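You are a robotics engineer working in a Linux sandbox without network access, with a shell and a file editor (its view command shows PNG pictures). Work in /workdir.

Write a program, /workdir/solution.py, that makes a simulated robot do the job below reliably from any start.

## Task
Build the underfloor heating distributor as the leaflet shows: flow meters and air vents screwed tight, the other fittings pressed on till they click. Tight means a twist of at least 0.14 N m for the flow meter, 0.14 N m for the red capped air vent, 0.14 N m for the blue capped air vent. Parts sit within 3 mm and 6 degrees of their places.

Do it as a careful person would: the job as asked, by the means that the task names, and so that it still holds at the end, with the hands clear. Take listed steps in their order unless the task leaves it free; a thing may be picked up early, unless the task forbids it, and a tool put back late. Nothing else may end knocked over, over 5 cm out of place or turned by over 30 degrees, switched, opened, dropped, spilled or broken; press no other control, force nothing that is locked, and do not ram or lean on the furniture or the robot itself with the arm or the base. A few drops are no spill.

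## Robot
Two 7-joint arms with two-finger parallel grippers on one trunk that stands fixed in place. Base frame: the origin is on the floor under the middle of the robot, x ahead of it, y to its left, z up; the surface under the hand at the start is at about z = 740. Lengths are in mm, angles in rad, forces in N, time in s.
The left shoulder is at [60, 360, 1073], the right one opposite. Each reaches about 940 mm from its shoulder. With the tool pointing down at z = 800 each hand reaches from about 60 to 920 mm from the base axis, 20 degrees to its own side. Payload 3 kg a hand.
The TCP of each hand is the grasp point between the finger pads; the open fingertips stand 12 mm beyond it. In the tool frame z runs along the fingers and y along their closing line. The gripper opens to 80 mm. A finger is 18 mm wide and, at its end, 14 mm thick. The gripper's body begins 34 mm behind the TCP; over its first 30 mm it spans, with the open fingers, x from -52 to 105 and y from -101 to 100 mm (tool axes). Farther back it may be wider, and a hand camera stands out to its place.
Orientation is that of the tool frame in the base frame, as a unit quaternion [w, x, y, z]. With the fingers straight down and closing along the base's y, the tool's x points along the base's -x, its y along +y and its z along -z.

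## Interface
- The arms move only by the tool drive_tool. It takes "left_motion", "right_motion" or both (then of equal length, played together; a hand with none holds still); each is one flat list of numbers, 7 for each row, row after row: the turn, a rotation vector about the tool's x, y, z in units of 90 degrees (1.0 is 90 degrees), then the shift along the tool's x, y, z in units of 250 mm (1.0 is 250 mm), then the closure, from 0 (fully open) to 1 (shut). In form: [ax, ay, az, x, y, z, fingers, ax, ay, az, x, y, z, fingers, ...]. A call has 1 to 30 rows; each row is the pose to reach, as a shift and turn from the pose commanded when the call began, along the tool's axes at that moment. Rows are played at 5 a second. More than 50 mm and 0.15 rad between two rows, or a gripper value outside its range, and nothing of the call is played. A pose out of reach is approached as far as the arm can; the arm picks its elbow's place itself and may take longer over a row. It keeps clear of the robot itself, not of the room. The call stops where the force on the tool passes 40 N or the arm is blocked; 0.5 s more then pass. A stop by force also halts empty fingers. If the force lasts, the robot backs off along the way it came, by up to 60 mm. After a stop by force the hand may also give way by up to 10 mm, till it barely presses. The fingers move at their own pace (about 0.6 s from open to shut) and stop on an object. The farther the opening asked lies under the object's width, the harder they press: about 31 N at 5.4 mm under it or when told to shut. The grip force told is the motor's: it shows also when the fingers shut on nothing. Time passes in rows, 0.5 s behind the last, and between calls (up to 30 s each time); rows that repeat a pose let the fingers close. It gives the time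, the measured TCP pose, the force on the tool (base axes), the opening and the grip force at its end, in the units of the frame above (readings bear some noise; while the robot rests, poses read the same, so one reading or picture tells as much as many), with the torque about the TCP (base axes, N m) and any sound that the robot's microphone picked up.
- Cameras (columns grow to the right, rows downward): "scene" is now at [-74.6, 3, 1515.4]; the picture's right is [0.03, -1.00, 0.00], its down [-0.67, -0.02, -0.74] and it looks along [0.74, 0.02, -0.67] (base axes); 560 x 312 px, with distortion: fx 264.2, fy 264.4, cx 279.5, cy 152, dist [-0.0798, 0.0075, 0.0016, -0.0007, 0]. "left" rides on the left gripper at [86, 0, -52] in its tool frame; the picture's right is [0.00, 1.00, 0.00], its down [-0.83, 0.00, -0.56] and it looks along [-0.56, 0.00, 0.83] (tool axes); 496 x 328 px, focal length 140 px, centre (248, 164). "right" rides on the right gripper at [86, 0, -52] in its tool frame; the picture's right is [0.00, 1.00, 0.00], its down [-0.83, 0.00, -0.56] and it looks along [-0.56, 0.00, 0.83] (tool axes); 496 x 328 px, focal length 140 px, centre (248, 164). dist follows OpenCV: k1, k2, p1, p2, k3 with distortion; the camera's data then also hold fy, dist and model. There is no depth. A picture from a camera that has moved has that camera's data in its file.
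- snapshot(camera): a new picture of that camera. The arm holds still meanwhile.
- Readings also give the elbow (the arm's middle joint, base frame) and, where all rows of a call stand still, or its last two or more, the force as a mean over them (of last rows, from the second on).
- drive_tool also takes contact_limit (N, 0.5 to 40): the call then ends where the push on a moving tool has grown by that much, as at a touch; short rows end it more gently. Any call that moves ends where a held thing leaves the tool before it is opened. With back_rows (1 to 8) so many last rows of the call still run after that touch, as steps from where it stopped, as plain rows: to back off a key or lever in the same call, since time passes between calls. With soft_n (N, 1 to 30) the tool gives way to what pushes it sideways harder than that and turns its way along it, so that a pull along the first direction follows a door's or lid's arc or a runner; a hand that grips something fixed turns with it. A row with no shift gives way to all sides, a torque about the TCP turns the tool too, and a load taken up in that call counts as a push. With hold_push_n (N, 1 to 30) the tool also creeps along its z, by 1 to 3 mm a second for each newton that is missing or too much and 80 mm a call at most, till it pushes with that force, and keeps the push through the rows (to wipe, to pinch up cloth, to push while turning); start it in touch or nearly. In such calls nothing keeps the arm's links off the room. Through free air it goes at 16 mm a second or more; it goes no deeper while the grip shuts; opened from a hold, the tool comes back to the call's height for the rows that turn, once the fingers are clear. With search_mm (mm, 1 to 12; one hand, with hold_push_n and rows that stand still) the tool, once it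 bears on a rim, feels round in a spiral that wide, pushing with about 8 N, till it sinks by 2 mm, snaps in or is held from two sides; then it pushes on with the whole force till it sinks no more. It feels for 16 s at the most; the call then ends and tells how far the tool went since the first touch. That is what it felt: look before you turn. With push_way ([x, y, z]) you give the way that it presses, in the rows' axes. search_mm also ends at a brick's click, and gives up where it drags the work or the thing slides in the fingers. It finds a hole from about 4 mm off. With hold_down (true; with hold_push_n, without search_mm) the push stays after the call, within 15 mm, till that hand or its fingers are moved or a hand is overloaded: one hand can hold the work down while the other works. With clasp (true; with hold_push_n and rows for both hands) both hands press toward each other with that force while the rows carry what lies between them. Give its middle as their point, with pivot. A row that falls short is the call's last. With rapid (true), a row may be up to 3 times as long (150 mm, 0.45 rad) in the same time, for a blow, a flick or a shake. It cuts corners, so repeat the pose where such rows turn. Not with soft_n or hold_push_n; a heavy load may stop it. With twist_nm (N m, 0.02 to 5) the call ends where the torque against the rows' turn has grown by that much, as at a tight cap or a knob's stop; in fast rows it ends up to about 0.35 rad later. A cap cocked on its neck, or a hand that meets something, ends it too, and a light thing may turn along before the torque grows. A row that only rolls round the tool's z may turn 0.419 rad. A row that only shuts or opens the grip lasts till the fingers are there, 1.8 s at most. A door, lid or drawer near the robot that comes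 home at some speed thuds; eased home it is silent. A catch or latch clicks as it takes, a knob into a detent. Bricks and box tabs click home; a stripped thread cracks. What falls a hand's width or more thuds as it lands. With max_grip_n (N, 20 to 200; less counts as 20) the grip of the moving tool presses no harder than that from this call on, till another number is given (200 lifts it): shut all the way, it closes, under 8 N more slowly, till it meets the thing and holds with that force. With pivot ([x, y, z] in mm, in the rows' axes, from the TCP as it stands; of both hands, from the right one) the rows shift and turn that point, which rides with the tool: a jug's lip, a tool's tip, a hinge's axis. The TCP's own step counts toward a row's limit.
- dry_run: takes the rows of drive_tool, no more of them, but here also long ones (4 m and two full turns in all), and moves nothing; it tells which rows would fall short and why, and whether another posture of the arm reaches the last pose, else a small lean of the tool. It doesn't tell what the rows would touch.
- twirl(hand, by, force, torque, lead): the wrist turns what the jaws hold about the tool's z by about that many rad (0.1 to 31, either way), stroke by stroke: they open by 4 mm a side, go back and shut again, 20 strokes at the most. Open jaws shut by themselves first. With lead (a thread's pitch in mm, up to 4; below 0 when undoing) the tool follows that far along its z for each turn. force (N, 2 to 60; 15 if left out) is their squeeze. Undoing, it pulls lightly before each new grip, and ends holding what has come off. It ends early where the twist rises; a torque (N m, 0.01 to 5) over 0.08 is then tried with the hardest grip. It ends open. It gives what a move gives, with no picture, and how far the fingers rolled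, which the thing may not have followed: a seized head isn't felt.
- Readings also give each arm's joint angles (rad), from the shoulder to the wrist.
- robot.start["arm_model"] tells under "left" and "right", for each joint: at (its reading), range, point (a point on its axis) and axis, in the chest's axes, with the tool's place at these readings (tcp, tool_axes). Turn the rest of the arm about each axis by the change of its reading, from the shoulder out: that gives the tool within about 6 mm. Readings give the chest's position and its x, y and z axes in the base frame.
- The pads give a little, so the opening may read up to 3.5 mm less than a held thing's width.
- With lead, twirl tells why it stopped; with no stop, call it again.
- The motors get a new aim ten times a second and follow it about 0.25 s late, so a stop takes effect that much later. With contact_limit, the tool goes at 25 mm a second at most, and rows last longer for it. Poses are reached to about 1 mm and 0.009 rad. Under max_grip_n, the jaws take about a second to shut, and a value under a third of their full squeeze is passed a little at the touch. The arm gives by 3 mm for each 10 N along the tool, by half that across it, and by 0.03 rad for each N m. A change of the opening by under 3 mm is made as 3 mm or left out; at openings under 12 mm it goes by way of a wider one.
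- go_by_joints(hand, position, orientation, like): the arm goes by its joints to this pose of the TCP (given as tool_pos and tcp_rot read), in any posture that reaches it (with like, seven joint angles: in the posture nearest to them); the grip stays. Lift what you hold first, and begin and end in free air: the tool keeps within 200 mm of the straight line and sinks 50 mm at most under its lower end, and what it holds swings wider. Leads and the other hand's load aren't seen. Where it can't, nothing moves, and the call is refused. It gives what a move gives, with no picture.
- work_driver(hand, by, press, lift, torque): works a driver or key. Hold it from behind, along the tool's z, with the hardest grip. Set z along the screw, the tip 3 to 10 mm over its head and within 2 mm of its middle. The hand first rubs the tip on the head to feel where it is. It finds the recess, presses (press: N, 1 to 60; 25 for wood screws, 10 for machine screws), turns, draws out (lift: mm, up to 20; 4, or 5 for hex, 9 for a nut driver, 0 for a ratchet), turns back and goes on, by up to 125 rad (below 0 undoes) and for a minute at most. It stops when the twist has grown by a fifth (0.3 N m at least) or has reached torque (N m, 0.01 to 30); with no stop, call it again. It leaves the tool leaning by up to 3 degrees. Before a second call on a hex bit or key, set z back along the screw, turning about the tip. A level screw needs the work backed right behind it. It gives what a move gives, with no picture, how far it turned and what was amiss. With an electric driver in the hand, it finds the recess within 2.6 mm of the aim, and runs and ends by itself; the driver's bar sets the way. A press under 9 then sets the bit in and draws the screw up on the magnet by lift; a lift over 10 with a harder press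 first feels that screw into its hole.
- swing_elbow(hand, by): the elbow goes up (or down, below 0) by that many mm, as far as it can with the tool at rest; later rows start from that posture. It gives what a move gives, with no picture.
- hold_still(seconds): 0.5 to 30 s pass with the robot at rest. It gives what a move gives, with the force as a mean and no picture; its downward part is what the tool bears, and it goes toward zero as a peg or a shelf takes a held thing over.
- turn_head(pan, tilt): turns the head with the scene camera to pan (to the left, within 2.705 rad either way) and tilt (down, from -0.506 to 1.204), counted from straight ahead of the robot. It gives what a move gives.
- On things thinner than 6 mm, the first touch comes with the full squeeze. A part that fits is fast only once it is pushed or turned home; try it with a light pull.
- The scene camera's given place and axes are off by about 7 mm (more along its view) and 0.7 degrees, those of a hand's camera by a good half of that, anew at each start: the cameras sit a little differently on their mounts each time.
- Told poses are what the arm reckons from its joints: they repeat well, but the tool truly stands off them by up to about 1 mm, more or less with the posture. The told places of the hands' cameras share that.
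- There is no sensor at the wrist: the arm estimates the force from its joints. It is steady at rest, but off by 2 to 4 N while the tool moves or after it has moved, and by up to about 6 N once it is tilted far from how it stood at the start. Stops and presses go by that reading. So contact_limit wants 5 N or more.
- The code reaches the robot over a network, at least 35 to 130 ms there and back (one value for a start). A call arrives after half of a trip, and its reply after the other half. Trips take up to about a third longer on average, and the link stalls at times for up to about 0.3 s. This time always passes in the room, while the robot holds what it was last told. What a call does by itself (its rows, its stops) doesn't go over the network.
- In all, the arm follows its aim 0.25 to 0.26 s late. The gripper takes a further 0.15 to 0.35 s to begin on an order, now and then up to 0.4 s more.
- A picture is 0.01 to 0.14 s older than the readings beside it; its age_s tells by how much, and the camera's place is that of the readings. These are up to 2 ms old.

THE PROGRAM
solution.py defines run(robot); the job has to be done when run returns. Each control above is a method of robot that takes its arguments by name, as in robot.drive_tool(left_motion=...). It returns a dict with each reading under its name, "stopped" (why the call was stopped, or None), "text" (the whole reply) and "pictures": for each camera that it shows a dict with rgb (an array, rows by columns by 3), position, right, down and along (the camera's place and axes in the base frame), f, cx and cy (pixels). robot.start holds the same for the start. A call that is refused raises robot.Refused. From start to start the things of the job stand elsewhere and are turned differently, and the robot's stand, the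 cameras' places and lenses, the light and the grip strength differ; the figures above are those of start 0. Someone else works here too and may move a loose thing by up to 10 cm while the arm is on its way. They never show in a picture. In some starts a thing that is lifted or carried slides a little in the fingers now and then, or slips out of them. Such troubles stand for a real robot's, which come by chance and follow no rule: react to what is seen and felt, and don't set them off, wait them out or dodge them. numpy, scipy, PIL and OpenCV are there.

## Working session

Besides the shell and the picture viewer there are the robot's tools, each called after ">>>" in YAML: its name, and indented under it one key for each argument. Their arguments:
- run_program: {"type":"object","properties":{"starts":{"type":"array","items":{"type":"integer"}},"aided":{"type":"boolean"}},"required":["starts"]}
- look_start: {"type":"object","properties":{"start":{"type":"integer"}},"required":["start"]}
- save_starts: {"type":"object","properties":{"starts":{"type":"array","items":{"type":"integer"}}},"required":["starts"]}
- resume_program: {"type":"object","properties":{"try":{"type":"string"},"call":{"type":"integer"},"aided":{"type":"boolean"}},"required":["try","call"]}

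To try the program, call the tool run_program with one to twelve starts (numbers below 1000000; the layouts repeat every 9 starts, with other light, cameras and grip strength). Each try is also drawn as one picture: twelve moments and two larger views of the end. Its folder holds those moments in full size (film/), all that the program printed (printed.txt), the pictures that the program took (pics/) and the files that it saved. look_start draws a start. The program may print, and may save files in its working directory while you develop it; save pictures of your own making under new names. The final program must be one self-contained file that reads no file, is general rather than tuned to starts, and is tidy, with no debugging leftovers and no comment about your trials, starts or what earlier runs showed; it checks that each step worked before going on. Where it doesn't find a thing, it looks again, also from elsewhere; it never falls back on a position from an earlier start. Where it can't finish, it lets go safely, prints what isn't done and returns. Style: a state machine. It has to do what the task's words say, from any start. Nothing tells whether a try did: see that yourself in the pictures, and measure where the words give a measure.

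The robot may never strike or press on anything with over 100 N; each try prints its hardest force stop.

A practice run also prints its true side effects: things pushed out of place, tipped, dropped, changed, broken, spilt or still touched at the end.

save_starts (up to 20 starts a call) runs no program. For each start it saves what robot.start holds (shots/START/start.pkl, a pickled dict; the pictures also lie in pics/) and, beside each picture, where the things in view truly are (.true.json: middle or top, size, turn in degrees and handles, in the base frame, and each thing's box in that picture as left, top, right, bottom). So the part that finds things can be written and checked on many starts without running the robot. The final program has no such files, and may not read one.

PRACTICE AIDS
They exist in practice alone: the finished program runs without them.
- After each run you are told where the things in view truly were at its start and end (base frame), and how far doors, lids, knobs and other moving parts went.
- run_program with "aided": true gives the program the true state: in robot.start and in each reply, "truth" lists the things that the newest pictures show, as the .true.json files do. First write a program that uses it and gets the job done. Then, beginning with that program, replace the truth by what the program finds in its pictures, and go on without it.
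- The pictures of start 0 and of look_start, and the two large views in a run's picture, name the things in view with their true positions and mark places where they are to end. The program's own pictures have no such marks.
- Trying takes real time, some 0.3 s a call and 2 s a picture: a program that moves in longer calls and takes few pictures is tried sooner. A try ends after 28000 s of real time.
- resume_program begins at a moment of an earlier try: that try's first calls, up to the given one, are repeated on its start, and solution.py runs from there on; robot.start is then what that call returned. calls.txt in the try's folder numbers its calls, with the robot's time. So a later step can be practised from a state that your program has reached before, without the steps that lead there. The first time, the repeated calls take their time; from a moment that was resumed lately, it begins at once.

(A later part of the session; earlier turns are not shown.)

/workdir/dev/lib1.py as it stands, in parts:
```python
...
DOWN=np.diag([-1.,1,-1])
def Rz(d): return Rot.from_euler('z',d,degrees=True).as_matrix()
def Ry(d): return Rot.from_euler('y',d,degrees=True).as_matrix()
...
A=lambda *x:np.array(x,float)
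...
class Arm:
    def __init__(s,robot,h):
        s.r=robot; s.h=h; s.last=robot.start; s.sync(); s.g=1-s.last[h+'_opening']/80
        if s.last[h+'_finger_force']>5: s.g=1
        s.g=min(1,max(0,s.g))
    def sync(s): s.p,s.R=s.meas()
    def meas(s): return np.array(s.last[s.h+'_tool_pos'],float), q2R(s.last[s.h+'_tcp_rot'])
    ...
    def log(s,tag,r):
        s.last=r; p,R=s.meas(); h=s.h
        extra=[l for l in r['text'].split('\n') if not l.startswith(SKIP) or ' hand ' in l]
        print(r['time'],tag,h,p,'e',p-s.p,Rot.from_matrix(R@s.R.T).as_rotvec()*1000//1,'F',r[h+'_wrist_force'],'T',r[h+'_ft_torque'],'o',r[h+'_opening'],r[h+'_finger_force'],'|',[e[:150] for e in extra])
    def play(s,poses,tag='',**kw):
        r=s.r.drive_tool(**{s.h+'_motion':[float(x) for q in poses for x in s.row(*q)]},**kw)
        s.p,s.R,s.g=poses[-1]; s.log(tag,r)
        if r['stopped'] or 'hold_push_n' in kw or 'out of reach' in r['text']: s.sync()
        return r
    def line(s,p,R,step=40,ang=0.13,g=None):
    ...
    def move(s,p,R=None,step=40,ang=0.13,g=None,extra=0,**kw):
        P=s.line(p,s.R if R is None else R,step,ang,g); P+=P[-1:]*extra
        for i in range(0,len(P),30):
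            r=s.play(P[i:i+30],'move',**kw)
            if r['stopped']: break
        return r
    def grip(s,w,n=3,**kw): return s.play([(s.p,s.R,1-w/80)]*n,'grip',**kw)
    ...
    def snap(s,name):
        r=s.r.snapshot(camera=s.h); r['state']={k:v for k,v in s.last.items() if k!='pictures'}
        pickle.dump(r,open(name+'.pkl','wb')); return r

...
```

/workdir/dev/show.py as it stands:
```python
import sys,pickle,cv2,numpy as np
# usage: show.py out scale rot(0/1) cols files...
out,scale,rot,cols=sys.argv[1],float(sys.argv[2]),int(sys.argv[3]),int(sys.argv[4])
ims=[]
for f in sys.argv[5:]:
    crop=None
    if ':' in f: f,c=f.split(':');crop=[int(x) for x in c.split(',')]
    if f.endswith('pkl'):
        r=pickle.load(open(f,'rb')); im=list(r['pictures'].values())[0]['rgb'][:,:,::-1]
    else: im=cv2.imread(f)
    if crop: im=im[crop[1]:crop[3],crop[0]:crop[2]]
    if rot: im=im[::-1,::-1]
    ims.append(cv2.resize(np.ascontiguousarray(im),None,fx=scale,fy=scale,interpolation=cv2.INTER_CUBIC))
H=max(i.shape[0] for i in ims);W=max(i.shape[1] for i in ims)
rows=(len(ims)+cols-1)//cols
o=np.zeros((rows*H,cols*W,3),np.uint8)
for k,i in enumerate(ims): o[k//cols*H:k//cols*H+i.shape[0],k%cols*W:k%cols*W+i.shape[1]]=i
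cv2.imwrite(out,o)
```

```bash
cd /workdir; cut -c1-230 runs/013_start0/printed.txt | head -48
```

```text
83.6 move right [ 598.2 -375.9  816.4] e [ 0.2  0.1 -0.6] [ 0. -2.  0.] F [0.9, -0.6, -1.3] T [-0.12, 0.22, -0.14] o 45.1 0.1 | []
86.6 move right [ 598.2 -376.1  757.3] e [ 0.2 -0.1  0.3] [-1. -5.  0.] F [-0.2, -0.2, 0.4] T [-0.06, 0.05, 0.07] o 45.1 0.1 | []
88.2 grip right [ 598.2 -376.2  757.3] e [ 0.2 -0.2  0.3] [-1. -5.  0.] F [0.0, -0.3, 0.3] T [-0.04, 0.05, 0.09] o 19.2 31.2 | []
89.7 move right [ 597.4 -376.1  906.8] e [-0.6 -0.1 -0.2] [-2. -1. -2.] F [0.0, 0.4, -1.5] T [-0.15, 0.01, -0.05] o 19.2 31.5 | []
608.6515383109951
91.9 move right [ 709.4 -111.9  873.9] e [-0.6  0.6 -0.1] [-4. -6. -2.] F [0.2, 0.6, -0.1] T [-0.18, 0.03, -0.06] o 19.2 31.2 | []
93.1 move right [ 709.8 -112.5  842.4] e [-0.2  0.  -0.6] [-2. -4.  1.] F [0.2, 0.2, -0.7] T [-0.15, 0.0, 0.06] o 19.2 30.9 | []
95.5 move right [ 709.8 -112.4  831.4] e [-0.2  0.1  5.4] [-2. -4.  1.] F [0.5, 1.5, 0.9] T [-0.25, 0.07, 0.03] o 19.2 31.5 | ["stopped in row 9 (right hand): the force on the tool changed by as much as was asked; the commanded po
97.3 still right [ 709.9 -112.2  831.3] e [ 0.1  0.2 -0.1] [ 0. -2.  0.] F [0.1, 0.8, 7.5] T [-0.25, 0.07, 0.03] o 19.2 31.0 | []
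99.1 still right [ 709.7 -112.2  830.3] e [-0.2  0.  -1. ] [-1.  1. -1.] F [-5.8, -2.6, 15.7] T [-0.01, 0.28, 0.12] o 19.2 31.0 | ['heard: snap']
100.8 still right [ 709.7 -112.2  830.3] e [0. 0. 0.] [ 0. -2.  0.] F [-10.1, -4.5, 24.8] T [-0.05, 0.37, 0.11] o 19.2 31.0 | []
103.3 grip right [ 710.3 -115.3  830.1] e [ 0.6 -3.1 -0.2] [-2.  1. -5.] F [0.2, -3.1, -0.1] T [-0.2, 0.17, -0.2] o 38.9 0.0 | []
104.2 move right [ 709.5 -112.2  886.3] e [ -0.2   0.  -14. ] [-3.  1. -1.] F [0.4, 0.1, -2.4] T [-0.09, 0.12, 0.04] o 40.2 0.0 | ['heard: pop']
107.0 move right [ 600.7 -349.7  936.8] e [  0.7   0.3 -13.2] [-1.  7.  1.] F [0.6, 0.3, -0.7] T [-0.12, 0.1, -0.08] o 40.2 0.1 | []
109.3 move right [ 743.  -387.8  802.9] e [ -0.1    0.12 -13.98] [ 1. 10.  2.] F [0.7, 0.8, -0.4] T [-0.25, 0.14, -0.06] o 45.2 0.0 | []
112.3 move right [ 742.1 -388.5  754.4] e [-1.   -0.58 -2.48] [1. 8. 2.] F [1.7, 0.7, 0.7] T [-0.25, 0.23, -0.02] o 45.2 0.6 | ["stopped in row 6 (right hand): the force on the tool changed by as much as was asked; the commanded p
113.9 grip right [ 742.5 -388.3  754.4] e [0.4 0.2 0. ] [0. 0. 0.] F [1.0, 1.3, -0.1] T [-0.29, 0.15, -0.11] o 19.2 31.2 | []
115.7 move right [ 742.2 -386.7  906. ] e [-0.9   1.22 -0.88] [-1. -2.  0.] F [2.1, 0.6, -2.4] T [-0.12, 0.21, 0.01] o 19.2 31.1 | []
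652.5679187797953
117.9 move right [ 808.7 -111.9  901.2] e [ 1.11  0.6  -0.68] [-2. -8. -1.] F [1.0, -1.1, -0.6] T [0.04, 0.04, 0.04] o 19.2 31.4 | []
119.0 move right [ 808.1 -112.2  870.5] e [ 0.51  0.3  -0.38] [-1. -8.  0.] F [0.2, 0.1, 0.5] T [-0.14, 0.03, -0.05] o 19.2 31.0 | []
121.2 move right [ 808.7 -111.8  863.3] e [1.11 0.7  9.42] [-1. -8.  0.] F [1.0, 0.4, -0.9] T [-0.17, 0.08, -0.05] o 19.2 30.9 | ["stopped in row 8 (right hand): the force on the tool changed by as much as was asked; the commanded
122.9 still right [ 808.8 -111.7  863.3] e [0.1 0.1 0. ] [-1.  1.  1.] F [-1.9, -1.1, 8.0] T [-0.2, 0.38, -0.03] o 19.2 31.2 | []
124.7 still right [ 809.5 -111.5  863.1] e [ 0.7  0.2 -0.2] [ 2. -8. -4.] F [-2.0, -2.3, 15.2] T [-0.21, 0.67, 0.01] o 19.2 31.2 | []
126.4 still right [ 809.7 -111.3  863. ] e [ 0.2  0.2 -0.1] [ 1. -7.  2.] F [-8.1, -3.2, 24.5] T [-0.29, 0.05, -0.13] o 19.2 30.7 | []
136.9 still right [ 818.8 -109.3  862.3] e [ 9.1  2.  -0.7] [ -3.   8. -29.] F [-3.7, 3.7, 7.7] T [-0.21, 0.04, -0.06] o 19.2 31.5 | ['the right tool went since the first touch: [9.1, 2.1, -0.8]']
138.8 grip right [ 818.8 -109.7  862.4] e [ 0.  -0.4  0.1] [-2.  0. -3.] F [0.1, 1.6, -0.2] T [-0.31, 0.25, -0.15] o 40.3 0.0 | []
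139.8 move right [ 818.9 -111.2  926.4] e [ 0.1 -1.9 -5.9] [-2.  9. -3.] F [1.6, 1.6, -1.8] T [-0.34, 0.09, -0.19] o 40.3 0.1 | []
142.9 move right [ 600.  -350.1  946.1] e [ 0.  -0.1 -3.9] [-4.  5. -2.] F [0.0, -1.4, -2.4] T [0.14, 0.01, 0.03] o 40.3 0.1 | []
144.5 move left [565.4 288.  817.6] e [-0.6  0.   0.6] [-3. -2. -2.] F [-0.2, 0.0, 1.4] T [-0.03, -0.18, -0.11] o 45.2 0.0 | []
147.5 move left [565.8 288.3 757.5] e [-0.2  0.3  0.5] [-5. -1.  0.] F [0.8, -0.4, 1.3] T [0.04, -0.13, -0.02] o 45.2 0.1 | []
149.1 grip left [565.7 288.3 757.5] e [-0.3  0.3  0.5] [-5. -1.  0.] F [1.0, -0.3, 1.3] T [0.03, -0.13, -0.02] o 0.0 22.0 | []
150.6 move left [565.2 288.  907.5] e [-0.8  0.   0.5] [-7. -3.  0.] F [0.1, 0.0, 0.7] T [-0.11, -0.14, -0.16] o 0.0 21.9 | []
626.4910527192685
152.7 move left [709.5  66.2 874.2] e [-0.5  0.2  0.2] [1. 3. 1.] F [1.1, 0.0, 0.9] T [-0.03, -0.04, 0.07] o 0.0 21.9 | []
153.8 move left [709.3  65.4 843.7] e [-0.7 -0.6  0.7] [-1.  1. -2.] F [1.2, -0.1, 1.8] T [0.06, -0.04, -0.06] o 0.0 21.6 | []
156.2 move left [709.6  65.3 826.6] e [-0.4 -0.7  0.6] [-1.  1. -2.] F [1.9, 0.0, 2.2] T [0.15, -0.05, -0.1] o 0.0 21.9 | []
158.0 still left [709.3  65.4 824. ] e [-0.7 -0.6 -2. ] [-1.  1. -2.] F [-1.4, 0.8, 9.2] T [0.14, -0.05, -0.01] o 0.0 21.6 | []
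159.7 still left [709.7  65.3 824. ] e [ 0.4 -0.1  0. ] [-1. -2. -2.] F [-3.3, 0.1, 14.2] T [0.17, 0.01, -0.03] o 0.0 21.9 | []
161.5 still left [709.8  65.3 823.9] e [ 0.1  0.  -0.1] [0. 0. 0.] F [-8.0, 2.7, 24.8] T [0.22, 0.13, -0.04] o 0.0 21.8 | []
168.5 grip left [710.6  65.  824. ] e [ 0.8 -0.3  0.1] [0. 1. 0.] F [0.6, -1.2, 1.7] T [0.08, -0.12, -0.09] o 34.2 0.0 | []
169.4 move left [708.5  66.6 876.1] e [ -1.3   1.3 -17.8] [14.  5.  1.] F [0.5, -0.4, -6.1] T [0.61, 0.02, 0.02] o 34.1 0.1 | []
171.7 move left [598.4 350.5 933.9] e [ -1.6   0.5 -16.1] [ 9. -2.  1.] F [0.5, -0.3, -5.3] T [0.65, -0.07, 0.05] o 34.1 0.1 | []
173.1 move left [603.9 342.1 802.9] e [ -1.2    0.04 -13.98] [2. 0. 1.] F [1.9, 0.5, -3.4] T [0.39, -0.16, 0.05] o 39.5 0.1 | []
174.2 move left [603.8 341.9 802.9] e [-1.3  -0.16 46.02] [ 5. -2. -1.] F [0.8, 0.0, 0.7] T [-0.28, -0.03, 0.12] o 39.6 0.1 | ["stopped in row 1 (left hand): the force on the tool changed by as much as was asked; the commanded pos
176.2 grip left [603.7 341.9 803.4] e [-0.1  0.   0.5] [-1.  0.  5.] F [0.8, -0.2, 2.5] T [0.2, 0.11, 0.12] o 0.0 24.4 | []
177.5 move left [604.6 342.9 907.1] e [-0.5   0.84  0.22] [-1.  0.  5.] F [0.4, 0.0, 0.4] T [0.18, -0.07, -0.09] o 0.0 24.1 | []
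667.3242178789372
```

View /workdir/runs/013_start0/film.png

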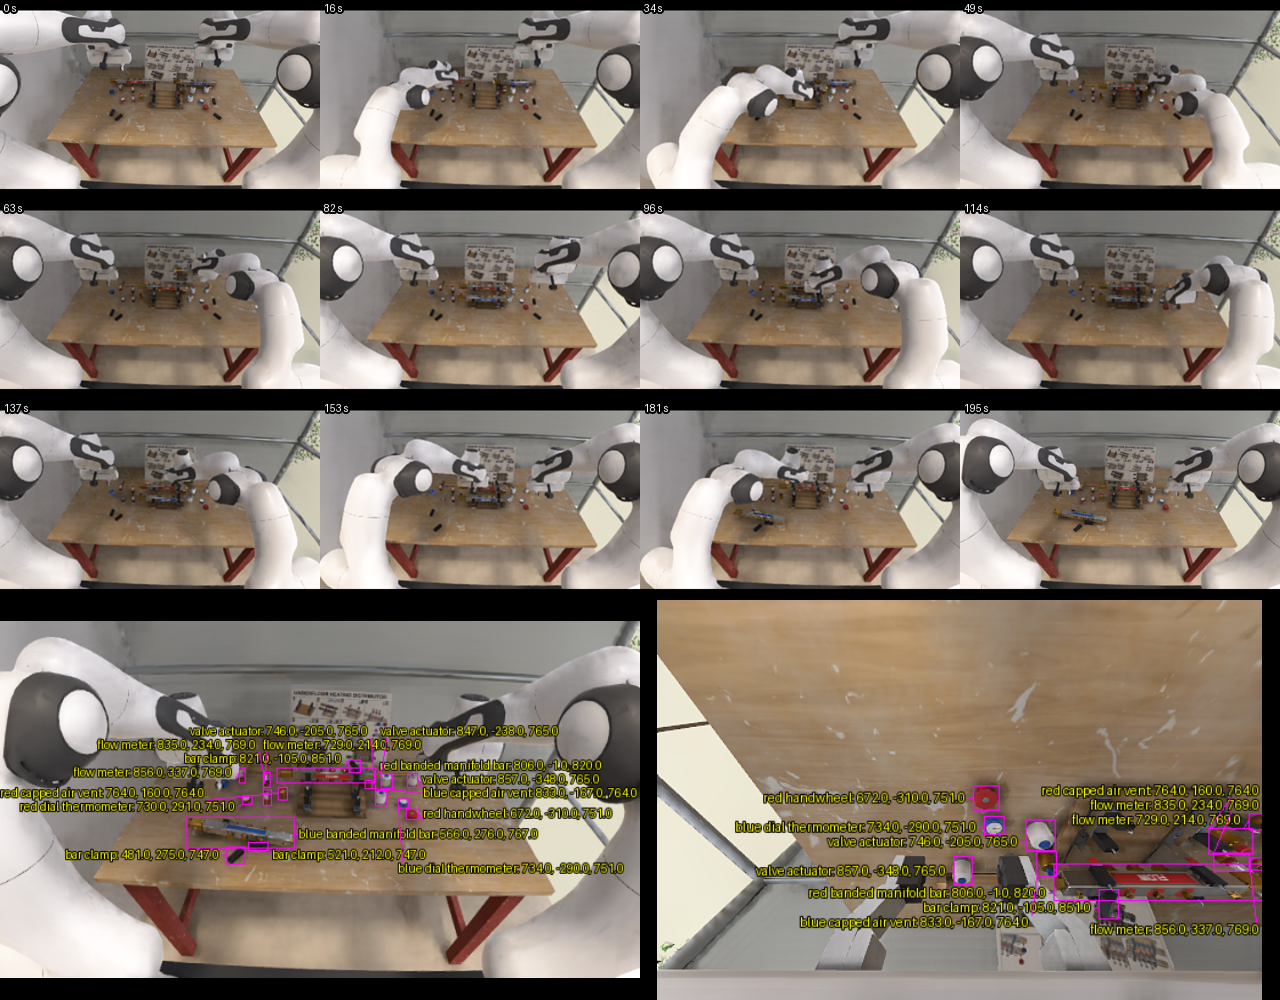

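```bash
cd /workdir; R=runs/013_start0; python3 dev/show.py v/a.png 2.2 1 3 $R/c0_0.pkl:148,40,348,220 $R/c0_1.pkl:148,40,348,220 $R/c0_2.pkl:148,40,348,220 $R/c0_3.pkl:148,40,348,220 $R/c0_4.pkl:148,40,348,220 $R/c1_0.pkl:148,40,348,220 $R/c1_1.pkl:148,40,348,220 $R/c1_2.pkl:148,40,348,220 $R/c1_3.pkl:148,40,348,220; python3 -c "
import pickle
for n in ('c0_3','c1_3'):
  r=pickle.load(open('$R/%s.pkl'%n,'rb')); print(r['state']['text']); print(r['text']); print(r['state'].keys())"; grep stopped $R/printed.txt | head -1
```

```text
time: 100.8
left_tool_pos: [599.4, 348.6, 1004.4]
left_tcp_rot: [-0.003, -0.003, 1.0, 0.002]
left_wrist_force: [0.1, -0.1, 0.9]
left_mean force: [0.17, -0.07, 0.86]
left_ft_torque: [0.08, -0.06, -0.11]
left_opening: 60.3
left_finger_force: 0.1
left_joint angles: [-0.084, 0.059, 0.108, 2.176, -0.012, 0.915, 0.037]
left_elbow: [161.1, 360.0, 1383.9]
right_tool_pos: [709.7, -112.2, 830.3]
right_tcp_rot: [0.003, -0.001, 1.0, -0.001]
right_wrist_force: [-10.1, -4.5, 24.8]
right_mean force: [-9.55, -4.24, 23.62]
right_ft_torque: [-0.05, 0.37, 0.11]
right_opening: 19.2
right_finger_force: 31.0
right_joint angles: [0.188, 0.764, 0.208, 1.595, -0.206, 0.799, 0.482]
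right_elbow: [329.0, -291.0, 1244.9]
right joints allow a turn about the tool's z of: [2.094, -4.538]
chest position: [-0.8, 0.0, 1073.1]
chest axes: [[1.0, 0.0, 0.0008], [0.0, 1.0, 0.0], [-0.0008, 0.0, 1.0]]
head pan, tilt: [0.033, 0.738]
taken
dict_keys(['stopped', 'text', 'time', 'left_tool_pos', 'left_tcp_rot', 'left_wrist_force', 'left_mean force', 'left_ft_torque', 'left_opening', 'left_finger_force', 'left_joint angles', 'left_elbow', 'right_tool_pos', 'right_tcp_rot', 'right_wrist_force', 'right_mean force', 'right_ft_torque', 'right_opening', 'right_finger_force', 'right_joint angles', 'right_elbow', "right joints allow a turn about the tool's z of", 'chest position', 'chest axes', 'head pan, tilt'])
time: 126.4
left_tool_pos: [599.3, 348.6, 1004.3]
left_tcp_rot: [-0.003, -0.003, 1.0, 0.002]
left_wrist_force: [0.9, 0.1, 0.7]
left_mean force: [0.93, 0.02, 0.7]
left_ft_torque: [0.01, -0.12, 0.02]
left_opening: 60.3
left_finger_force: 0.1
left_joint angles: [-0.084, 0.059, 0.106, 2.176, -0.012, 0.915, 0.037]
left_elbow: [161.1, 360.0, 1383.9]
right_tool_pos: [809.7, -111.3, 863.0]
right_tcp_rot: [0.14, 0.0, 0.99, 0.002]
right_wrist_force: [-8.1, -3.2, 24.5]
right_mean force: [-6.94, -2.76, 22.87]
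right_ft_torque: [-0.29, 0.05, -0.13]
right_opening: 19.2
right_finger_force: 30.7
right_joint angles: [0.286, 0.89, 0.058, 1.339, -0.211, 0.658, 0.468]
right_elbow: [344.1, -271.1, 1207.9]
right joints allow a turn about the tool's z of: [1.92, -4.363]
chest position: [-0.8, 0.1, 1073.0]
chest axes: [[1.0, 0.0, 0.0009], [0.0, 1.0, 0.0], [-0.0009, 0.0, 1.0]]
head pan, tilt: [0.033, 0.738]
taken
dict_keys(['stopped', 'text', 'time', 'left_tool_pos', 'left_tcp_rot', 'left_wrist_force', 'left_mean force', 'left_ft_torque', 'left_opening', 'left_finger_force', 'left_joint angles', 'left_elbow', 'right_tool_pos', 'right_tcp_rot', 'right_wrist_force', 'right_mean force', 'right_ft_torque', 'right_opening', 'right_finger_force', 'right_joint angles', 'right_elbow', "right joints allow a turn about the tool's z of", 'chest position', 'chest axes', 'head pan, tilt'])
95.5 move right [ 709.8 -112.4  831.4] e [-0.2  0.1  5.4] [-2. -4.  1.] F [0.5, 1.5, 0.9] T [-0.25, 0.07, 0.03] o 19.2 31.5 | ["stopped in row 9 (right hand): the force on the tool changed by as much as was asked; the commanded pose now lies on the row's line, as far along as t"]
```

View /workdir/v/a.png

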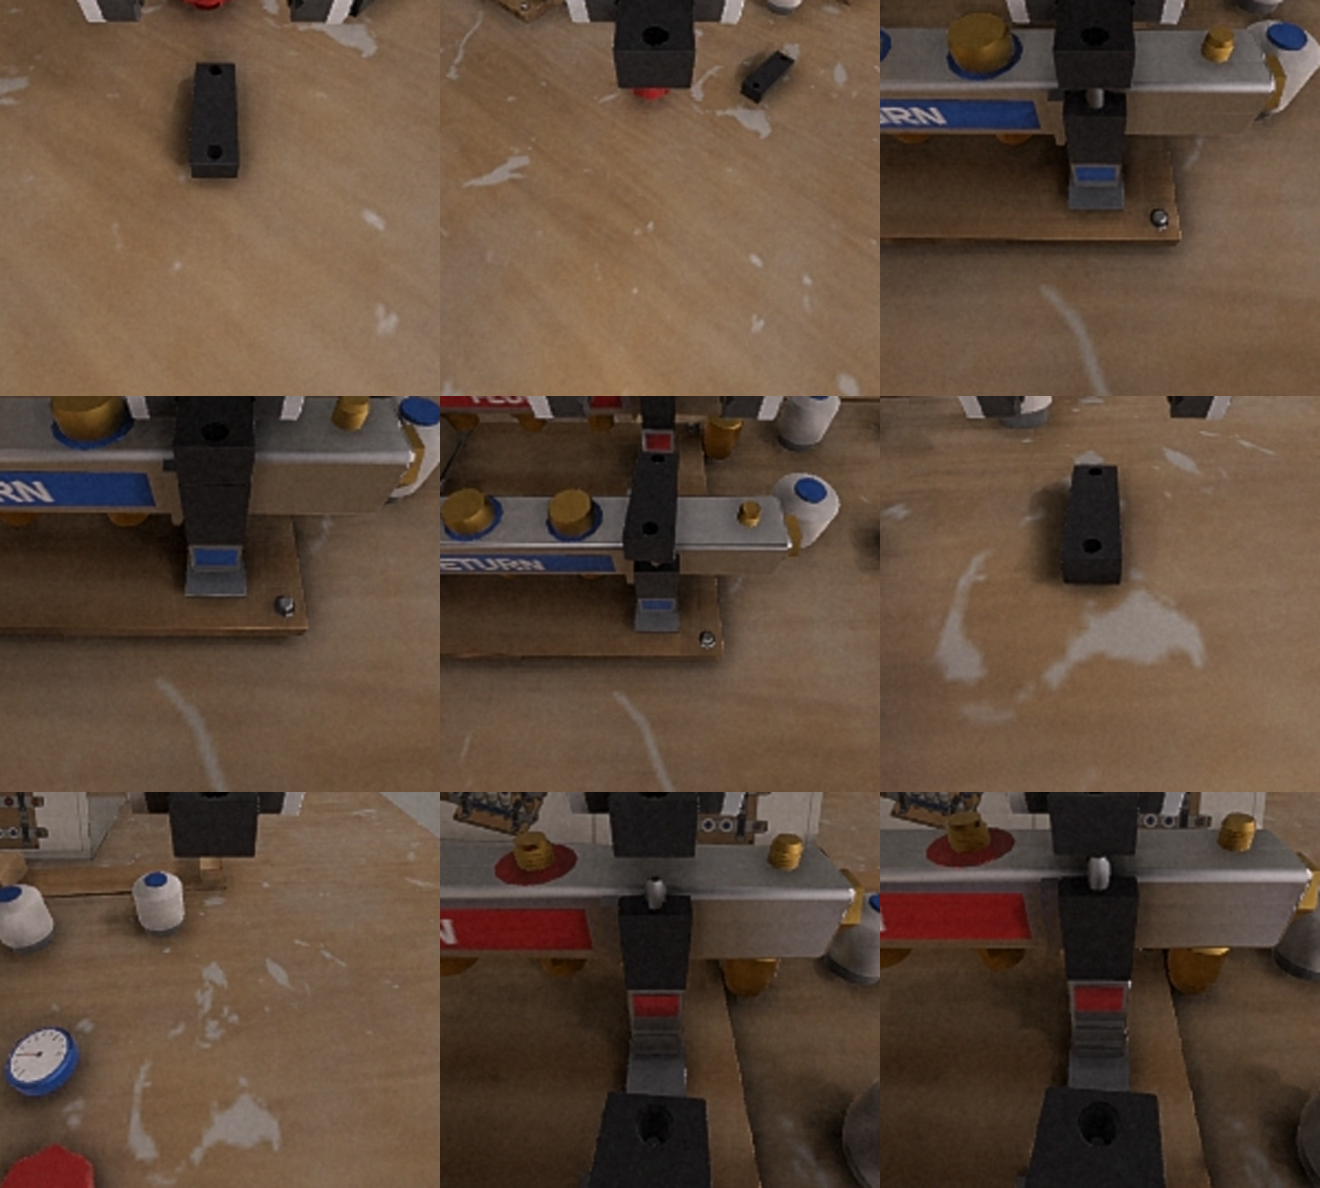

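```bash
cd /workdir
python3 - <<'EOF'
s=open('/workdir/dev/lib1.py').read()
s=s.replace("""        s.p,s.R,s.g=poses[-1]; s.log(tag,r)
        if r['stopped'] or 'hold_push_n' in kw or 'out of reach' in r['text']: s.sync()
""","""        p0=s.p; s.p,s.R,s.g=poses[-1]; s.last=r
        if r['stopped'] and "row's line" in r['stopped'] and np.linalg.norm(s.p-p0)>1e-3 and 'twist_nm' not in kw:
            d=(s.p-p0)/np.linalg.norm(s.p-p0); s.p=p0+d*((s.meas()[0]-p0)@d)
        elif r['stopped'] or 'hold_push_n' in kw or 'out of reach' in r['text']: s.sync()
        if s.v or 'heard' in r['text']: s.log(tag,r)
""")
s=s.replace("s.r=robot; s.h=h;","s.v=0; s.r=robot; s.h=h;")
s=s.replace("[e[:150] for e in extra]","[e.replace('the force on the tool changed by as much as was asked','touch').replace('the commanded pose now lies on the','')[:110] for e in extra]")
s+='''
def truth(robot,name,near):
    T=[t for t in robot.snapshot(camera='scene')['truth'] if name in t['name']]
    t=min(T,key=lambda t:np.linalg.norm(np.array(t['centre'][:2])-near[:2])); print('truth',t['name'],t['centre'],t['yaw'],t['tilt']); return t
def window(a,q,hi,offs,lim=6):
    out=[]
    for o in offs:
        o=A(*o,0); a.move(q+o+A(0,0,hi),extra=1); m=a.meas()[0]
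        a.move(q+o+A(0,0,-3),step=2.5,contact_limit=lim); e=a.meas()[0]
        out.append('%.1f,%.1f>%.1f,%.1f:%.1f'%(*(m-q)[:2],*(e-q))); a.move(a.p*A(1,1,0)+A(0,0,q[2]+hi))
    print('window',' | '.join(out))
XS=[(x,0) for x in (-2.5,-1.7,-.9,0,.9,1.7,2.5)]; YS=[(0,x) for x in (-2.5,-1.7,-.9,.9,1.7,2.5)]
'''
open('/workdir/dev/lib2.py','w').write(s)
EOF
cat > dev/e4.py <<'EOF'
def run(robot):
    r=Arm(robot,'right'); l=Arm(robot,'left')
    jobs=((r,(598,-376),(710,-112.5,812),0),(r,(744,-388),(806,-112.5,840),15),(l,(566,288),(710,63.5,812),0),(l,(606,342),(806,63.5,840),15))
    for k,(a,xy,to,lean) in enumerate(jobs):
        a.move([xy[0],xy[1],900],DOWN)
        a.move([xy[0],xy[1]*1.5,950],DOWN)
        t=truth(robot,'clamp',A(*xy)); xy=t['centre'][:2]; yaw=(t['yaw']+180)%180-90
        R0=Ry(-lean)@DOWN; R=Rz(yaw)@R0; o=A(0,0,13.5)-3.5*R0[:,2]
        p=A(*xy,740)+Rz(yaw)@o
        a.move(p+A(0,0,60),R,g=1-45/80); a.snap('c%d_0'%k)
        a.move(p,step=10,contact_limit=8); x=a.grip(0,3); a.log('grip',x)
        if x[a.h+'_opening']<10: return
        a.move(p+A(0,0,150),step=30); a.snap('c%d_1'%k)
        q=A(*to)+o
        a.move(q+A(0,0,45),R0); a.move(q+A(0,0,14),extra=2); a.snap('c%d_2'%k)
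        if k in (0,3): window(a,q,12,XS+YS)
        a.move(q+A(0,0,12),extra=1)
        a.log('touch',a.move(q+A(0,0,-3),step=2,contact_limit=6))
        if a.p[2]>q[2]+5: print('not in'); return
        a.log('press',a.move(a.p+A(0,0,-20),step=2,contact_limit=28))
        a.snap('c%d_3'%k)
        a.log('open',a.grip(27)); a.log('up',a.move(a.p+A(0,0,70))); a.snap('c%d_4'%k)
        a.move([600,350 if a is l else -350,950],DOWN)
EOF
cat dev/lib2.py dev/e4.py > solution.py
```

```text
(no output)
```

>>> resume_program:
  try: "012_start0"
  call: 40
  aided: true

```text
start 0: the program ran to its end; ended at 187 s after 86 calls; force stops 0; side effects: none; picture: runs/014_start0/film.png
truly, at the start (base frame, mm): red banded manifold bar middle [930.0, 258.0, 778.0], turned -90.0 degrees; blue banded manifold bar middle [930.0, -267.0, 778.0], turned -90.0 degrees; bar clamp middle [566.0, 288.0, 747.0], turned -123.0 degrees; bar clamp middle [606.0, 342.0, 747.0], turned -94.0 degrees; bar clamp middle [598.0, -376.0, 747.0], turned -52.0 degrees; bar clamp middle [744.0, -388.0, 747.0], turned -95.0 degrees; flow meter middle [729.0, 214.0, 769.0], turned -76.0 degrees; flow meter middle [835.0, 234.0, 769.0], turned -120.0 degrees; flow meter middle [856.0, 337.0, 769.0], turned -126.0 degrees; valve actuator middle [847.0, -238.0, 765.0], turned -81.0 degrees; valve actuator middle [746.0, -205.0, 765.0], turned -112.0 degrees; valve actuator middle [857.0, -348.0, 765.0], turned -60.0 degrees; red capped air vent middle [764.0, 160.0, 764.0], turned -65.0 degrees; blue capped air vent middle [833.0, -167.0, 764.0], turned -117.0 degrees; red dial thermometer middle [730.0, 291.0, 751.0], turned -97.0 degrees; blue dial thermometer middle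 [734.0, -290.0, 751.0], turned -63.0 degrees
truly, at the end (base frame, mm): red banded manifold bar middle [806.0, -2.0, 820.0], turned -90.0 degrees; blue banded manifold bar middle [710.0, -2.0, 792.0], turned -90.0 degrees; bar clamp middle [481.0, 275.0, 747.0], turned -121.0 degrees; bar clamp middle [606.0, 342.0, 747.0], turned -94.0 degrees; bar clamp middle [710.0, -113.0, 820.0], turned -90.0 degrees; bar clamp middle [806.0, -113.0, 848.0], turned -90.0 degrees; flow meter middle [729.0, 214.0, 769.0], turned -76.0 degrees; flow meter middle [835.0, 234.0, 769.0], turned -120.0 degrees; flow meter middle [856.0, 337.0, 769.0], turned -126.0 degrees; valve actuator middle [847.0, -238.0, 765.0], turned -81.0 degrees; valve actuator middle [746.0, -205.0, 765.0], turned -112.0 degrees; valve actuator middle [857.0, -348.0, 765.0], turned -60.0 degrees; red capped air vent middle [764.0, 160.0, 764.0], turned -65.0 degrees; blue capped air vent middle [833.0, -167.0, 764.0], turned -117.0 degrees; red dial thermometer middle [730.0, 291.0, 751.0], turned -97.0 degrees; blue dial thermometer middle [734.0, -290.0, 751.0], turned -63.0 degrees
-0.2>-0.6,-0.2:2.3 | -0.1,-0.3>-0.2,0.0:2.3 | 0.6,0.0>0.3,0.4:7.3 | 1.1,0.3>0.5,0.3:7.5 | 1.7,0.3>2.0,0.3:9.0 | -0.9,-2.7>-0.7,-2.8:8.9 | -0.8,-1.7>-1.1,-0.8:4.6 | -1.0,-0.9>-0.5,-0.5:2.2 | -1.0,0.7>-0.6,0.6:2.1 | -0.6,1.8>-0.4,0.8:2.0 | -0.7,2.9>-0.5,2.9:8.7
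143.2 touch right [ 709.7 -112.1  831.1] e [-0.3  0.4  0. ] [-2.  0.  1.] F [-0.5, -1.2, -1.7] T [0.05, -0.01, 0.09] o 19.2 31.1 | ["stopped in row 8 (right hand): touch;  row's line, as far along as the tool got"]
145.6 move right [ 709.4 -112.4  829.9] e [-0.6  0.1  0. ] [-2.  0.  0.] F [-1.2, -0.5, 0.8] T [-0.07, -0.06, -0.05] o 19.2 31.0 | ['heard: snap', "stopped in row 9 (right hand): touch;  row's line, as far along as the tool got"]
145.6 press right [ 709.4 -112.4  829.9] e [-0.6  0.1  0. ] [-2.  0.  0.] F [-1.2, -0.5, 0.8] T [-0.07, -0.06, -0.05] o 19.2 31.0 | ['heard: snap', "stopped in row 9 (right hand): touch;  row's line, as far along as the tool got"]
147.2 open right [ 709.3 -112.5  828.9] e [-0.7  0.  -1. ] [-2.  0.  1.] F [-0.6, -0.8, -1.2] T [-0.06, -0.01, 0.03] o 27.2 0.1 | []
148.2 up right [ 709.2 -112.2  898.8] e [-0.8  0.3 -1.1] [-2.  0.  1.] F [-0.3, -0.2, -2.2] T [-0.15, 0.14, -0.04] o 27.2 0.0 | []
truth bar clamp [744.0, -388.0, 747.0] -95.0 0
161.4 grip right [ 743.5 -388.1  757.4] e [ 0.4  -0.18  0.52] [-4. -4.  2.] F [1.0, -0.6, 1.7] T [-0.02, 0.34, 0.05] o 19.2 30.5 | []
170.1 touch right [ 805.  -112.4  859.7] e [-0.09  0.1   0.  ] [-1.  0.  3.] F [0.6, -0.6, 1.0] T [-0.17, 0.26, -0.03] o 19.2 31.4 | ["stopped in row 8 (right hand): touch;  row's line, as far along as the tool got"]
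172.7 move right [ 804.7 -112.2  858.3] e [-0.39  0.3   0.  ] [-3. -6.  3.] F [-0.8, 0.0, 2.8] T [-0.08, 0.02, 0.01] o 19.2 31.2 | ['heard: snap', "stopped in row 10 (right hand): touch;  row's line, as far along as the tool got"]
172.7 press right [ 804.7 -112.2  858.3] e [-0.39  0.3   0.  ] [-3. -6.  3.] F [-0.8, 0.0, 2.8] T [-0.08, 0.02, 0.01] o 19.2 31.2 | ['heard: snap', "stopped in row 10 (right hand): touch;  row's line, as far along as the tool got"]
174.1 open right [ 804.5 -112.5  857.4] e [-0.59  0.   -0.9 ] [-3.  1.  3.] F [0.8, 0.9, 0.0] T [-0.21, 0.12, -0.17] o 27.2 0.0 | []
175.1 up right [ 804.6 -112.2  927.2] e [-0.49  0.3  -1.1 ] [-3.  1.  3.] F [1.3, 0.4, -1.2] T [-0.21, 0.21, -0.01] o 27.2 0.0 | []
truth bar clamp [566.0, 288.0, 747.0] -123.0 0
187.1 grip left [565.6 288.3 757.3] e [-0.4  0.3  0.3] [ 0.  1. -2.] F [0.1, -0.5, 1.5] T [0.09, -0.17, -0.08] o 0.0 24.1 | []
```

```bash
cd /workdir; R=runs/014_start0; grep window $R/printed.txt; python3 dev/show.py v/a.png 1.3 1 2 $R/c2_0.pkl runs/013_start0/c2_0.pkl $R/c0_4.pkl $R/c1_4.pkl; tail -12 $R/calls.txt
```

```text
window -2.4,0.2>-1.4,-0.3:7.5 | -1.9,0.3>-1.4,-0.3:4.6 | -1.3,-0.2>-0.6,-0.2:2.3 | -0.1,-0.3>-0.2,0.0:2.3 | 0.6,0.0>0.3,0.4:7.3 | 1.1,0.3>0.5,0.3:7.5 | 1.7,0.3>2.0,0.3:9.0 | -0.9,-2.7>-0.7,-2.8:8.9 | -0.8,-1.7>-1.1,-0.8:4.6 | -1.0,-0.9>-0.5,-0.5:2.2 | -1.0,0.7>-0.6,0.6:2.1 | -0.6,1.8>-0.4,0.8:2.0 | -0.7,2.9>-0.5,2.9:8.7
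115 172.8 s snapshot
116 174.1 s drive_tool
117 175.1 s drive_tool
118 175.2 s snapshot
119 178.1 s drive_tool
120 179.4 s drive_tool
121 180.8 s drive_tool
122 180.8 s snapshot
123 182.5 s drive_tool
124 182.6 s snapshot
125 185.6 s drive_tool
126 187.1 s drive_tool
```

View /workdir/v/a.png

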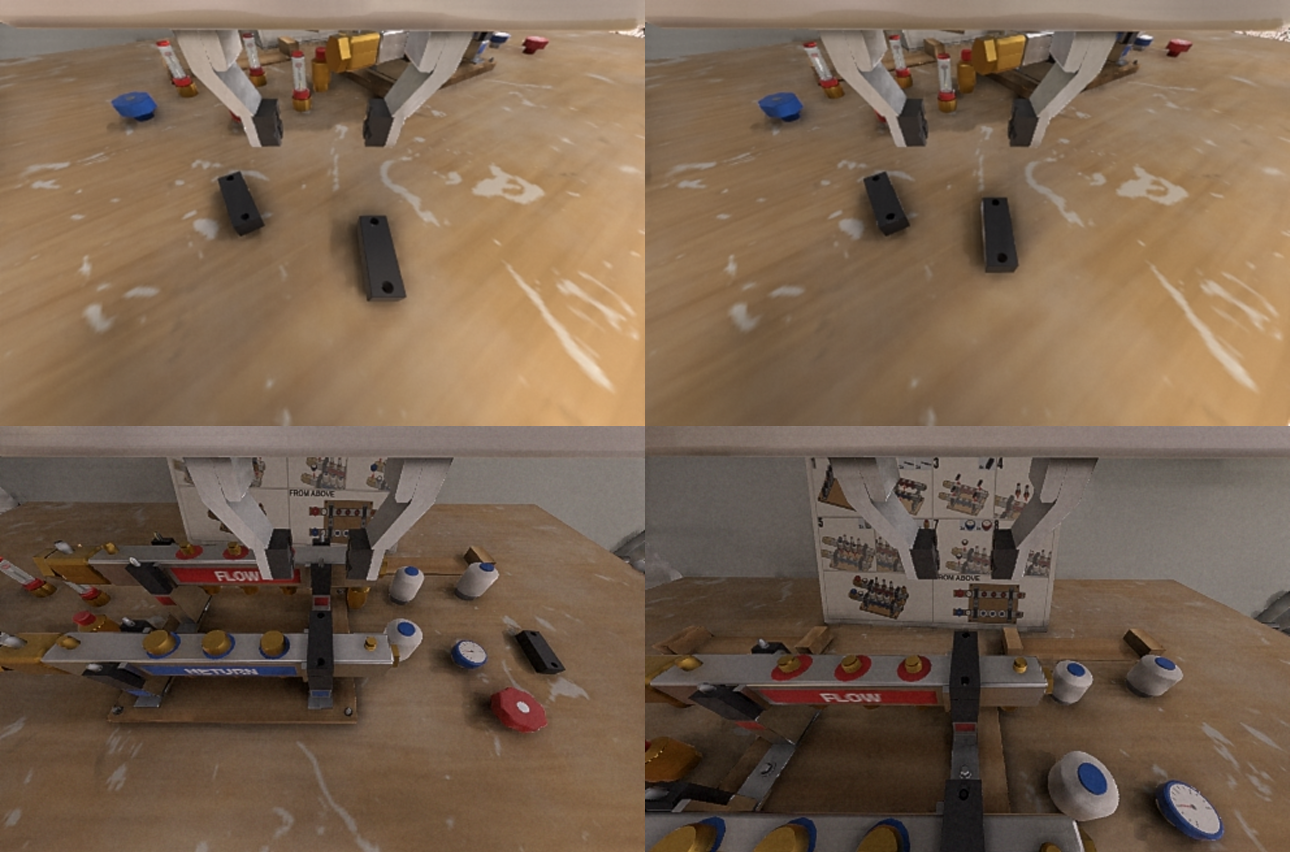

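```bash
cd /workdir
cat >> dev/lib2.py <<'EOF'
def htruth(a,name,near):
    T=[t for t in a.r.snapshot(camera=a.h)['truth'] if name in t['name']]
    return min(T,key=lambda t:np.linalg.norm(np.array(t['centre'][:2])-near[:2]))
def show(a,name,near):
    t=htruth(a,name,near); print('truth',t['name'],t['centre'],t['yaw'],t['tilt'])
def pick(a,name,xy,hgt,R0,yaw=None,op=50,z0=740,hov=70,profile=()):
    a.move([xy[0]-30,xy[1],920],DOWN)
    for tr in range(3):
        t=htruth(a,name,A(*xy)); xy=t['centre'][:2]; y=(t['yaw']+180)%180-90 if yaw is None else yaw
        R=Rz(y)@R0; o=A(0,0,hgt)-3.5*R0[:,2]; p=A(*xy,z0)+Rz(y)@o
        a.move(p+A(0,0,hov),R,g=1-op/80,extra=8)
        t=htruth(a,name,A(*xy))
        if np.linalg.norm(A(*t['centre'][:2])-xy)>2: continue
        for h in profile:
            a.move(p+A(0,0,h-hgt),step=10,contact_limit=8); x=a.grip(0,3); print('profile',h,x[a.h+'_opening']); a.grip(op)
        a.move(p,step=10,contact_limit=8); x=a.grip(0,3); a.log('grip',x)
        a.move(A(p[0],p[1],950),step=30)
        if x[a.h+'_opening']>5: return o
    raise SystemExit
EOF
cat > dev/e5.py <<'EOF'
def run(robot):
    r=Arm(robot,'right'); l=Arm(robot,'left')
    jobs=((l,(566,288),(710,63.5,812),0),(l,(606,342),(806,63.5,840),15))
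    for k,(a,xy,to,lean) in enumerate(jobs):
        R0=Ry(-lean)@DOWN; o=pick(a,'clamp',xy,13.5,R0,op=45)
        q=A(*to)+o
        a.move(q+A(0,0,45),R0); a.move(q+A(0,0,14),extra=2); a.snap('c%d_2'%k)
        if k: window(a,q,12,XS+YS,lim=12)
        a.move(q+A(0,0,12),extra=1)
        a.log('touch',a.move(q+A(0,0,-3),step=2,contact_limit=12))
        if a.p[2]>q[2]+5: print('not in'); return
        a.move(a.p+A(0,0,-20),step=2,contact_limit=28)
        a.grip(27); a.move(a.p+A(0,0,70))
        a.move([600,350,950],DOWN)
    a=l; R0=Ry(-15)@DOWN
    o=pick(a,'flow',(729,214),48,R0,yaw=0,op=40,profile=(62,55,40,32,26))
    a.snap('f0'); q=A(806,23.5,840)+o
    a.move(q+A(0,0,60),R0); a.snap('f1'); a.move(q+A(0,0,14)); a.snap('f2')
    window(a,q,12,XS+YS,lim=8)
    a.move(q+A(0,0,12),extra=1)
    a.log('touch',a.move(q+A(0,0,-3),step=2,contact_limit=8)); a.snap('f3'); show(a,'flow',q)
EOF
cat dev/lib2.py dev/e5.py > solution.py
```

```text
(no output)
```

>>> resume_program:
  try: "014_start0"
  call: 121
  aided: true

```text
start 0: the program ran to its end; ended at 362 s after 144 calls; force stops 0; side effects: heat meter1 is still touched; picture: runs/015_start0/film.png
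truly, at the start (base frame, mm): red banded manifold bar middle [930.0, 258.0, 778.0], turned -90.0 degrees; blue banded manifold bar middle [930.0, -267.0, 778.0], turned -90.0 degrees; bar clamp middle [566.0, 288.0, 747.0], turned -123.0 degrees; bar clamp middle [606.0, 342.0, 747.0], turned -94.0 degrees; bar clamp middle [598.0, -376.0, 747.0], turned -52.0 degrees; bar clamp middle [744.0, -388.0, 747.0], turned -95.0 degrees; flow meter middle [729.0, 214.0, 769.0], turned -76.0 degrees; flow meter middle [835.0, 234.0, 769.0], turned -120.0 degrees; flow meter middle [856.0, 337.0, 769.0], turned -126.0 degrees; valve actuator middle [847.0, -238.0, 765.0], turned -81.0 degrees; valve actuator middle [746.0, -205.0, 765.0], turned -112.0 degrees; valve actuator middle [857.0, -348.0, 765.0], turned -60.0 degrees; red capped air vent middle [764.0, 160.0, 764.0], turned -65.0 degrees; blue capped air vent middle [833.0, -167.0, 764.0], turned -117.0 degrees; red dial thermometer middle [730.0, 291.0, 751.0], turned -97.0 degrees; blue dial thermometer middle [734.0, -290.0, 751.0], turned -63.0 degrees
truly, at the end (base frame, mm): red banded manifold bar middle [806.0, -2.0, 820.0], turned -90.0 degrees; blue banded manifold bar middle [710.0, -3.0, 792.0], turned -90.0 degrees; bar clamp middle [806.0, 63.0, 848.0], turned -90.0 degrees; bar clamp middle [710.0, 63.0, 820.0], turned -90.0 degrees; bar clamp middle [710.0, -113.0, 820.0], turned -90.0 degrees; bar clamp middle [806.0, -113.0, 848.0], turned -90.0 degrees; flow meter middle [806.0, 26.0, 880.0], turned -75.0 degrees; flow meter middle [835.0, 234.0, 769.0], turned -120.0 degrees; flow meter middle [856.0, 337.0, 769.0], turned -126.0 degrees; valve actuator middle [847.0, -238.0, 765.0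], turned -81.0 degrees; valve actuator middle [746.0, -205.0, 765.0], turned -112.0 degrees; valve actuator middle [857.0, -348.0, 765.0], turned -60.0 degrees; red capped air vent middle [764.0, 160.0, 764.0], turned -65.0 degrees; blue capped air vent middle [833.0, -167.0, 764.0], turned -117.0 degrees; red dial thermometer middle [730.0, 291.0, 751.0], turned -97.0 degrees; blue dial thermometer middle [734.0, -290.0, 751.0], turned -63.0 degrees
193.4 grip left [606.1 343.3 756.7] e [ 0.1  1.3 -0.3] [10.  1.  7.] F [0.4, -0.6, 2.1] T [0.06, -0.04, 0.07] o 19.2 31.1 | []
202.1 touch left [710.9  63.7 830.4] e [0.9 0.2 0. ] [5. 0. 1.] F [0.8, -2.1, 3.0] T [-0.06, -0.03, 0.21] o 19.2 31.0 | ["stopped in row 8 (left hand): touch;  row's line, as far along as the tool got"]
204.5 move left [710.7  63.5 829.1] e [0.7 0.  0. ] [ 5.  0. -1.] F [-2.2, -1.9, 4.6] T [0.03, 0.07, 0.19] o 19.2 31.0 | ['heard: snap', "stopped in row 9 (left hand): touch;  row's line, as far along as the tool got"]
218.3 grip left [480.4 276.6 758. ] e [0.18 1.13 1.12] [ 4. -2.  6.] F [0.7, 0.8, 2.1] T [0.01, -0.06, -0.1] o 19.1 30.5 | []
227.1 move left [805.1  63.2 858.5] e [ 2.51 -0.3   4.62] [ 5. -2.  0.] F [4.8, -4.4, 8.1] T [0.2, 0.19, 0.03] o 19.1 31.1 | ['heard: snap']
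250.2 move left [804.7  63.3 863.4] e [-2.89 -0.2  -5.48] [9. 0. 3.] F [0.5, 0.2, 1.2] T [0.26, -0.1, -0.04] o 19.1 30.9 | ['heard: pop']
window -1.5,1.4>0.0,-0.3:1.6 | 0.0,-0.2>0.0,-0.3:1.6 | 0.0,-0.3>0.0,-0.3:1.6 | 0.0,-0.3>0.0,-0.3:1.6 | 0.1,-0.3>0.0,-0.3:1.6 | 0.0,-0.3>0.0,-0.3:1.6 | 0.0,-0.3>0.2,-0.3:1.6 | -0.4,-0.4>-0.2,-0.7:3.1 | -0.8,-2.5>-0.3,-0.9:3.1 | -0.6,-1.1>-0.3,-0.9:3.1 | -0.9,0.3>-0.3,-0.1:3.1 | -0.7,1.2>-0.1,0.0:3.1 | -0.8,1.1>-0.1,1.6:9.9
275.8 touch left [805.2  62.8 859.7] e [ 0.11 -0.7   5.82] [7. 0. 5.] F [0.2, 1.5, 11.0] T [0.13, 0.03, 0.04] o 19.1 31.3 | []
278.4 move left [805.1  63.  858.8] e [ 0.01 -0.5   0.  ] [ 7. -6.  5.] F [-2.5, 1.1, 5.4] T [0.11, 0.08, -0.05] o 19.1 31.3 | ['heard: snap', "stopped in row 10 (left hand): touch;  row's line, as far along as the tool got"]
profile 62 13.8
profile 55 13.8
profile 40 13.8
profile 32 13.7
profile 26 13.8
314.8 grip left [730.7 216.7 799.1] e [2.61 2.7  0.1 ] [ -4. -13.   9.] F [-0.2, -0.8, 1.1] T [0.2, -0.06, -0.01] o 13.8 30.6 | []
window 0.9,2.9>1.4,3.0:15.8 | 1.2,2.9>1.5,3.1:15.8 | 1.9,3.1>3.2,2.9:15.5 | 2.8,2.8>4.1,2.6:15.8 | 4.2,2.5>4.6,2.3:15.7 | 5.4,2.5>6.9,2.8:15.8 | 6.3,2.7>7.3,2.6:15.7 | 5.4,1.5>4.3,1.1:15.9 | 4.5,0.6>4.7,0.7:15.7 | 4.8,0.8>4.6,1.3:15.8 | 4.7,1.7>5.1,2.7:15.6 | 5.1,2.9>5.5,3.8:15.3 | 5.2,3.8>5.3,4.8:15.6
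361.9 touch left [810.4  26.6 907.2] e [5.31 3.1  0.  ] [  2. -20.   8.] F [0.7, -0.1, 2.4] T [0.27, 0.0, 0.1] o 13.8 30.8 | ["stopped in row 5 (left hand): touch;  row's line, as far along as the tool got"]
truth flow meter [806.0, 26.0, 880.0] -75.0 10
```

```bash
cd /workdir; R=runs/015_start0; python3 dev/show.py v/a.png 2.6 1 2 $R/f0.pkl:128,100,368,300 $R/f1.pkl:128,100,368,300 $R/f2.pkl:128,100,368,300 $R/f3.pkl:128,100,368,300; grep -n snapshot $R/calls.txt | tail -12
```

```text
128:128 188.5 s snapshot
134:134 198.7 s snapshot
142:142 210.2 s snapshot
144:144 213.4 s snapshot
150:150 224.3 s snapshot
197:197 285.4 s snapshot
199:199 288.3 s snapshot
218:218 316.6 s snapshot
220:220 318.4 s snapshot
222:222 319.4 s snapshot
264:264 361.9 s snapshot
265:265 362.0 s snapshot
```

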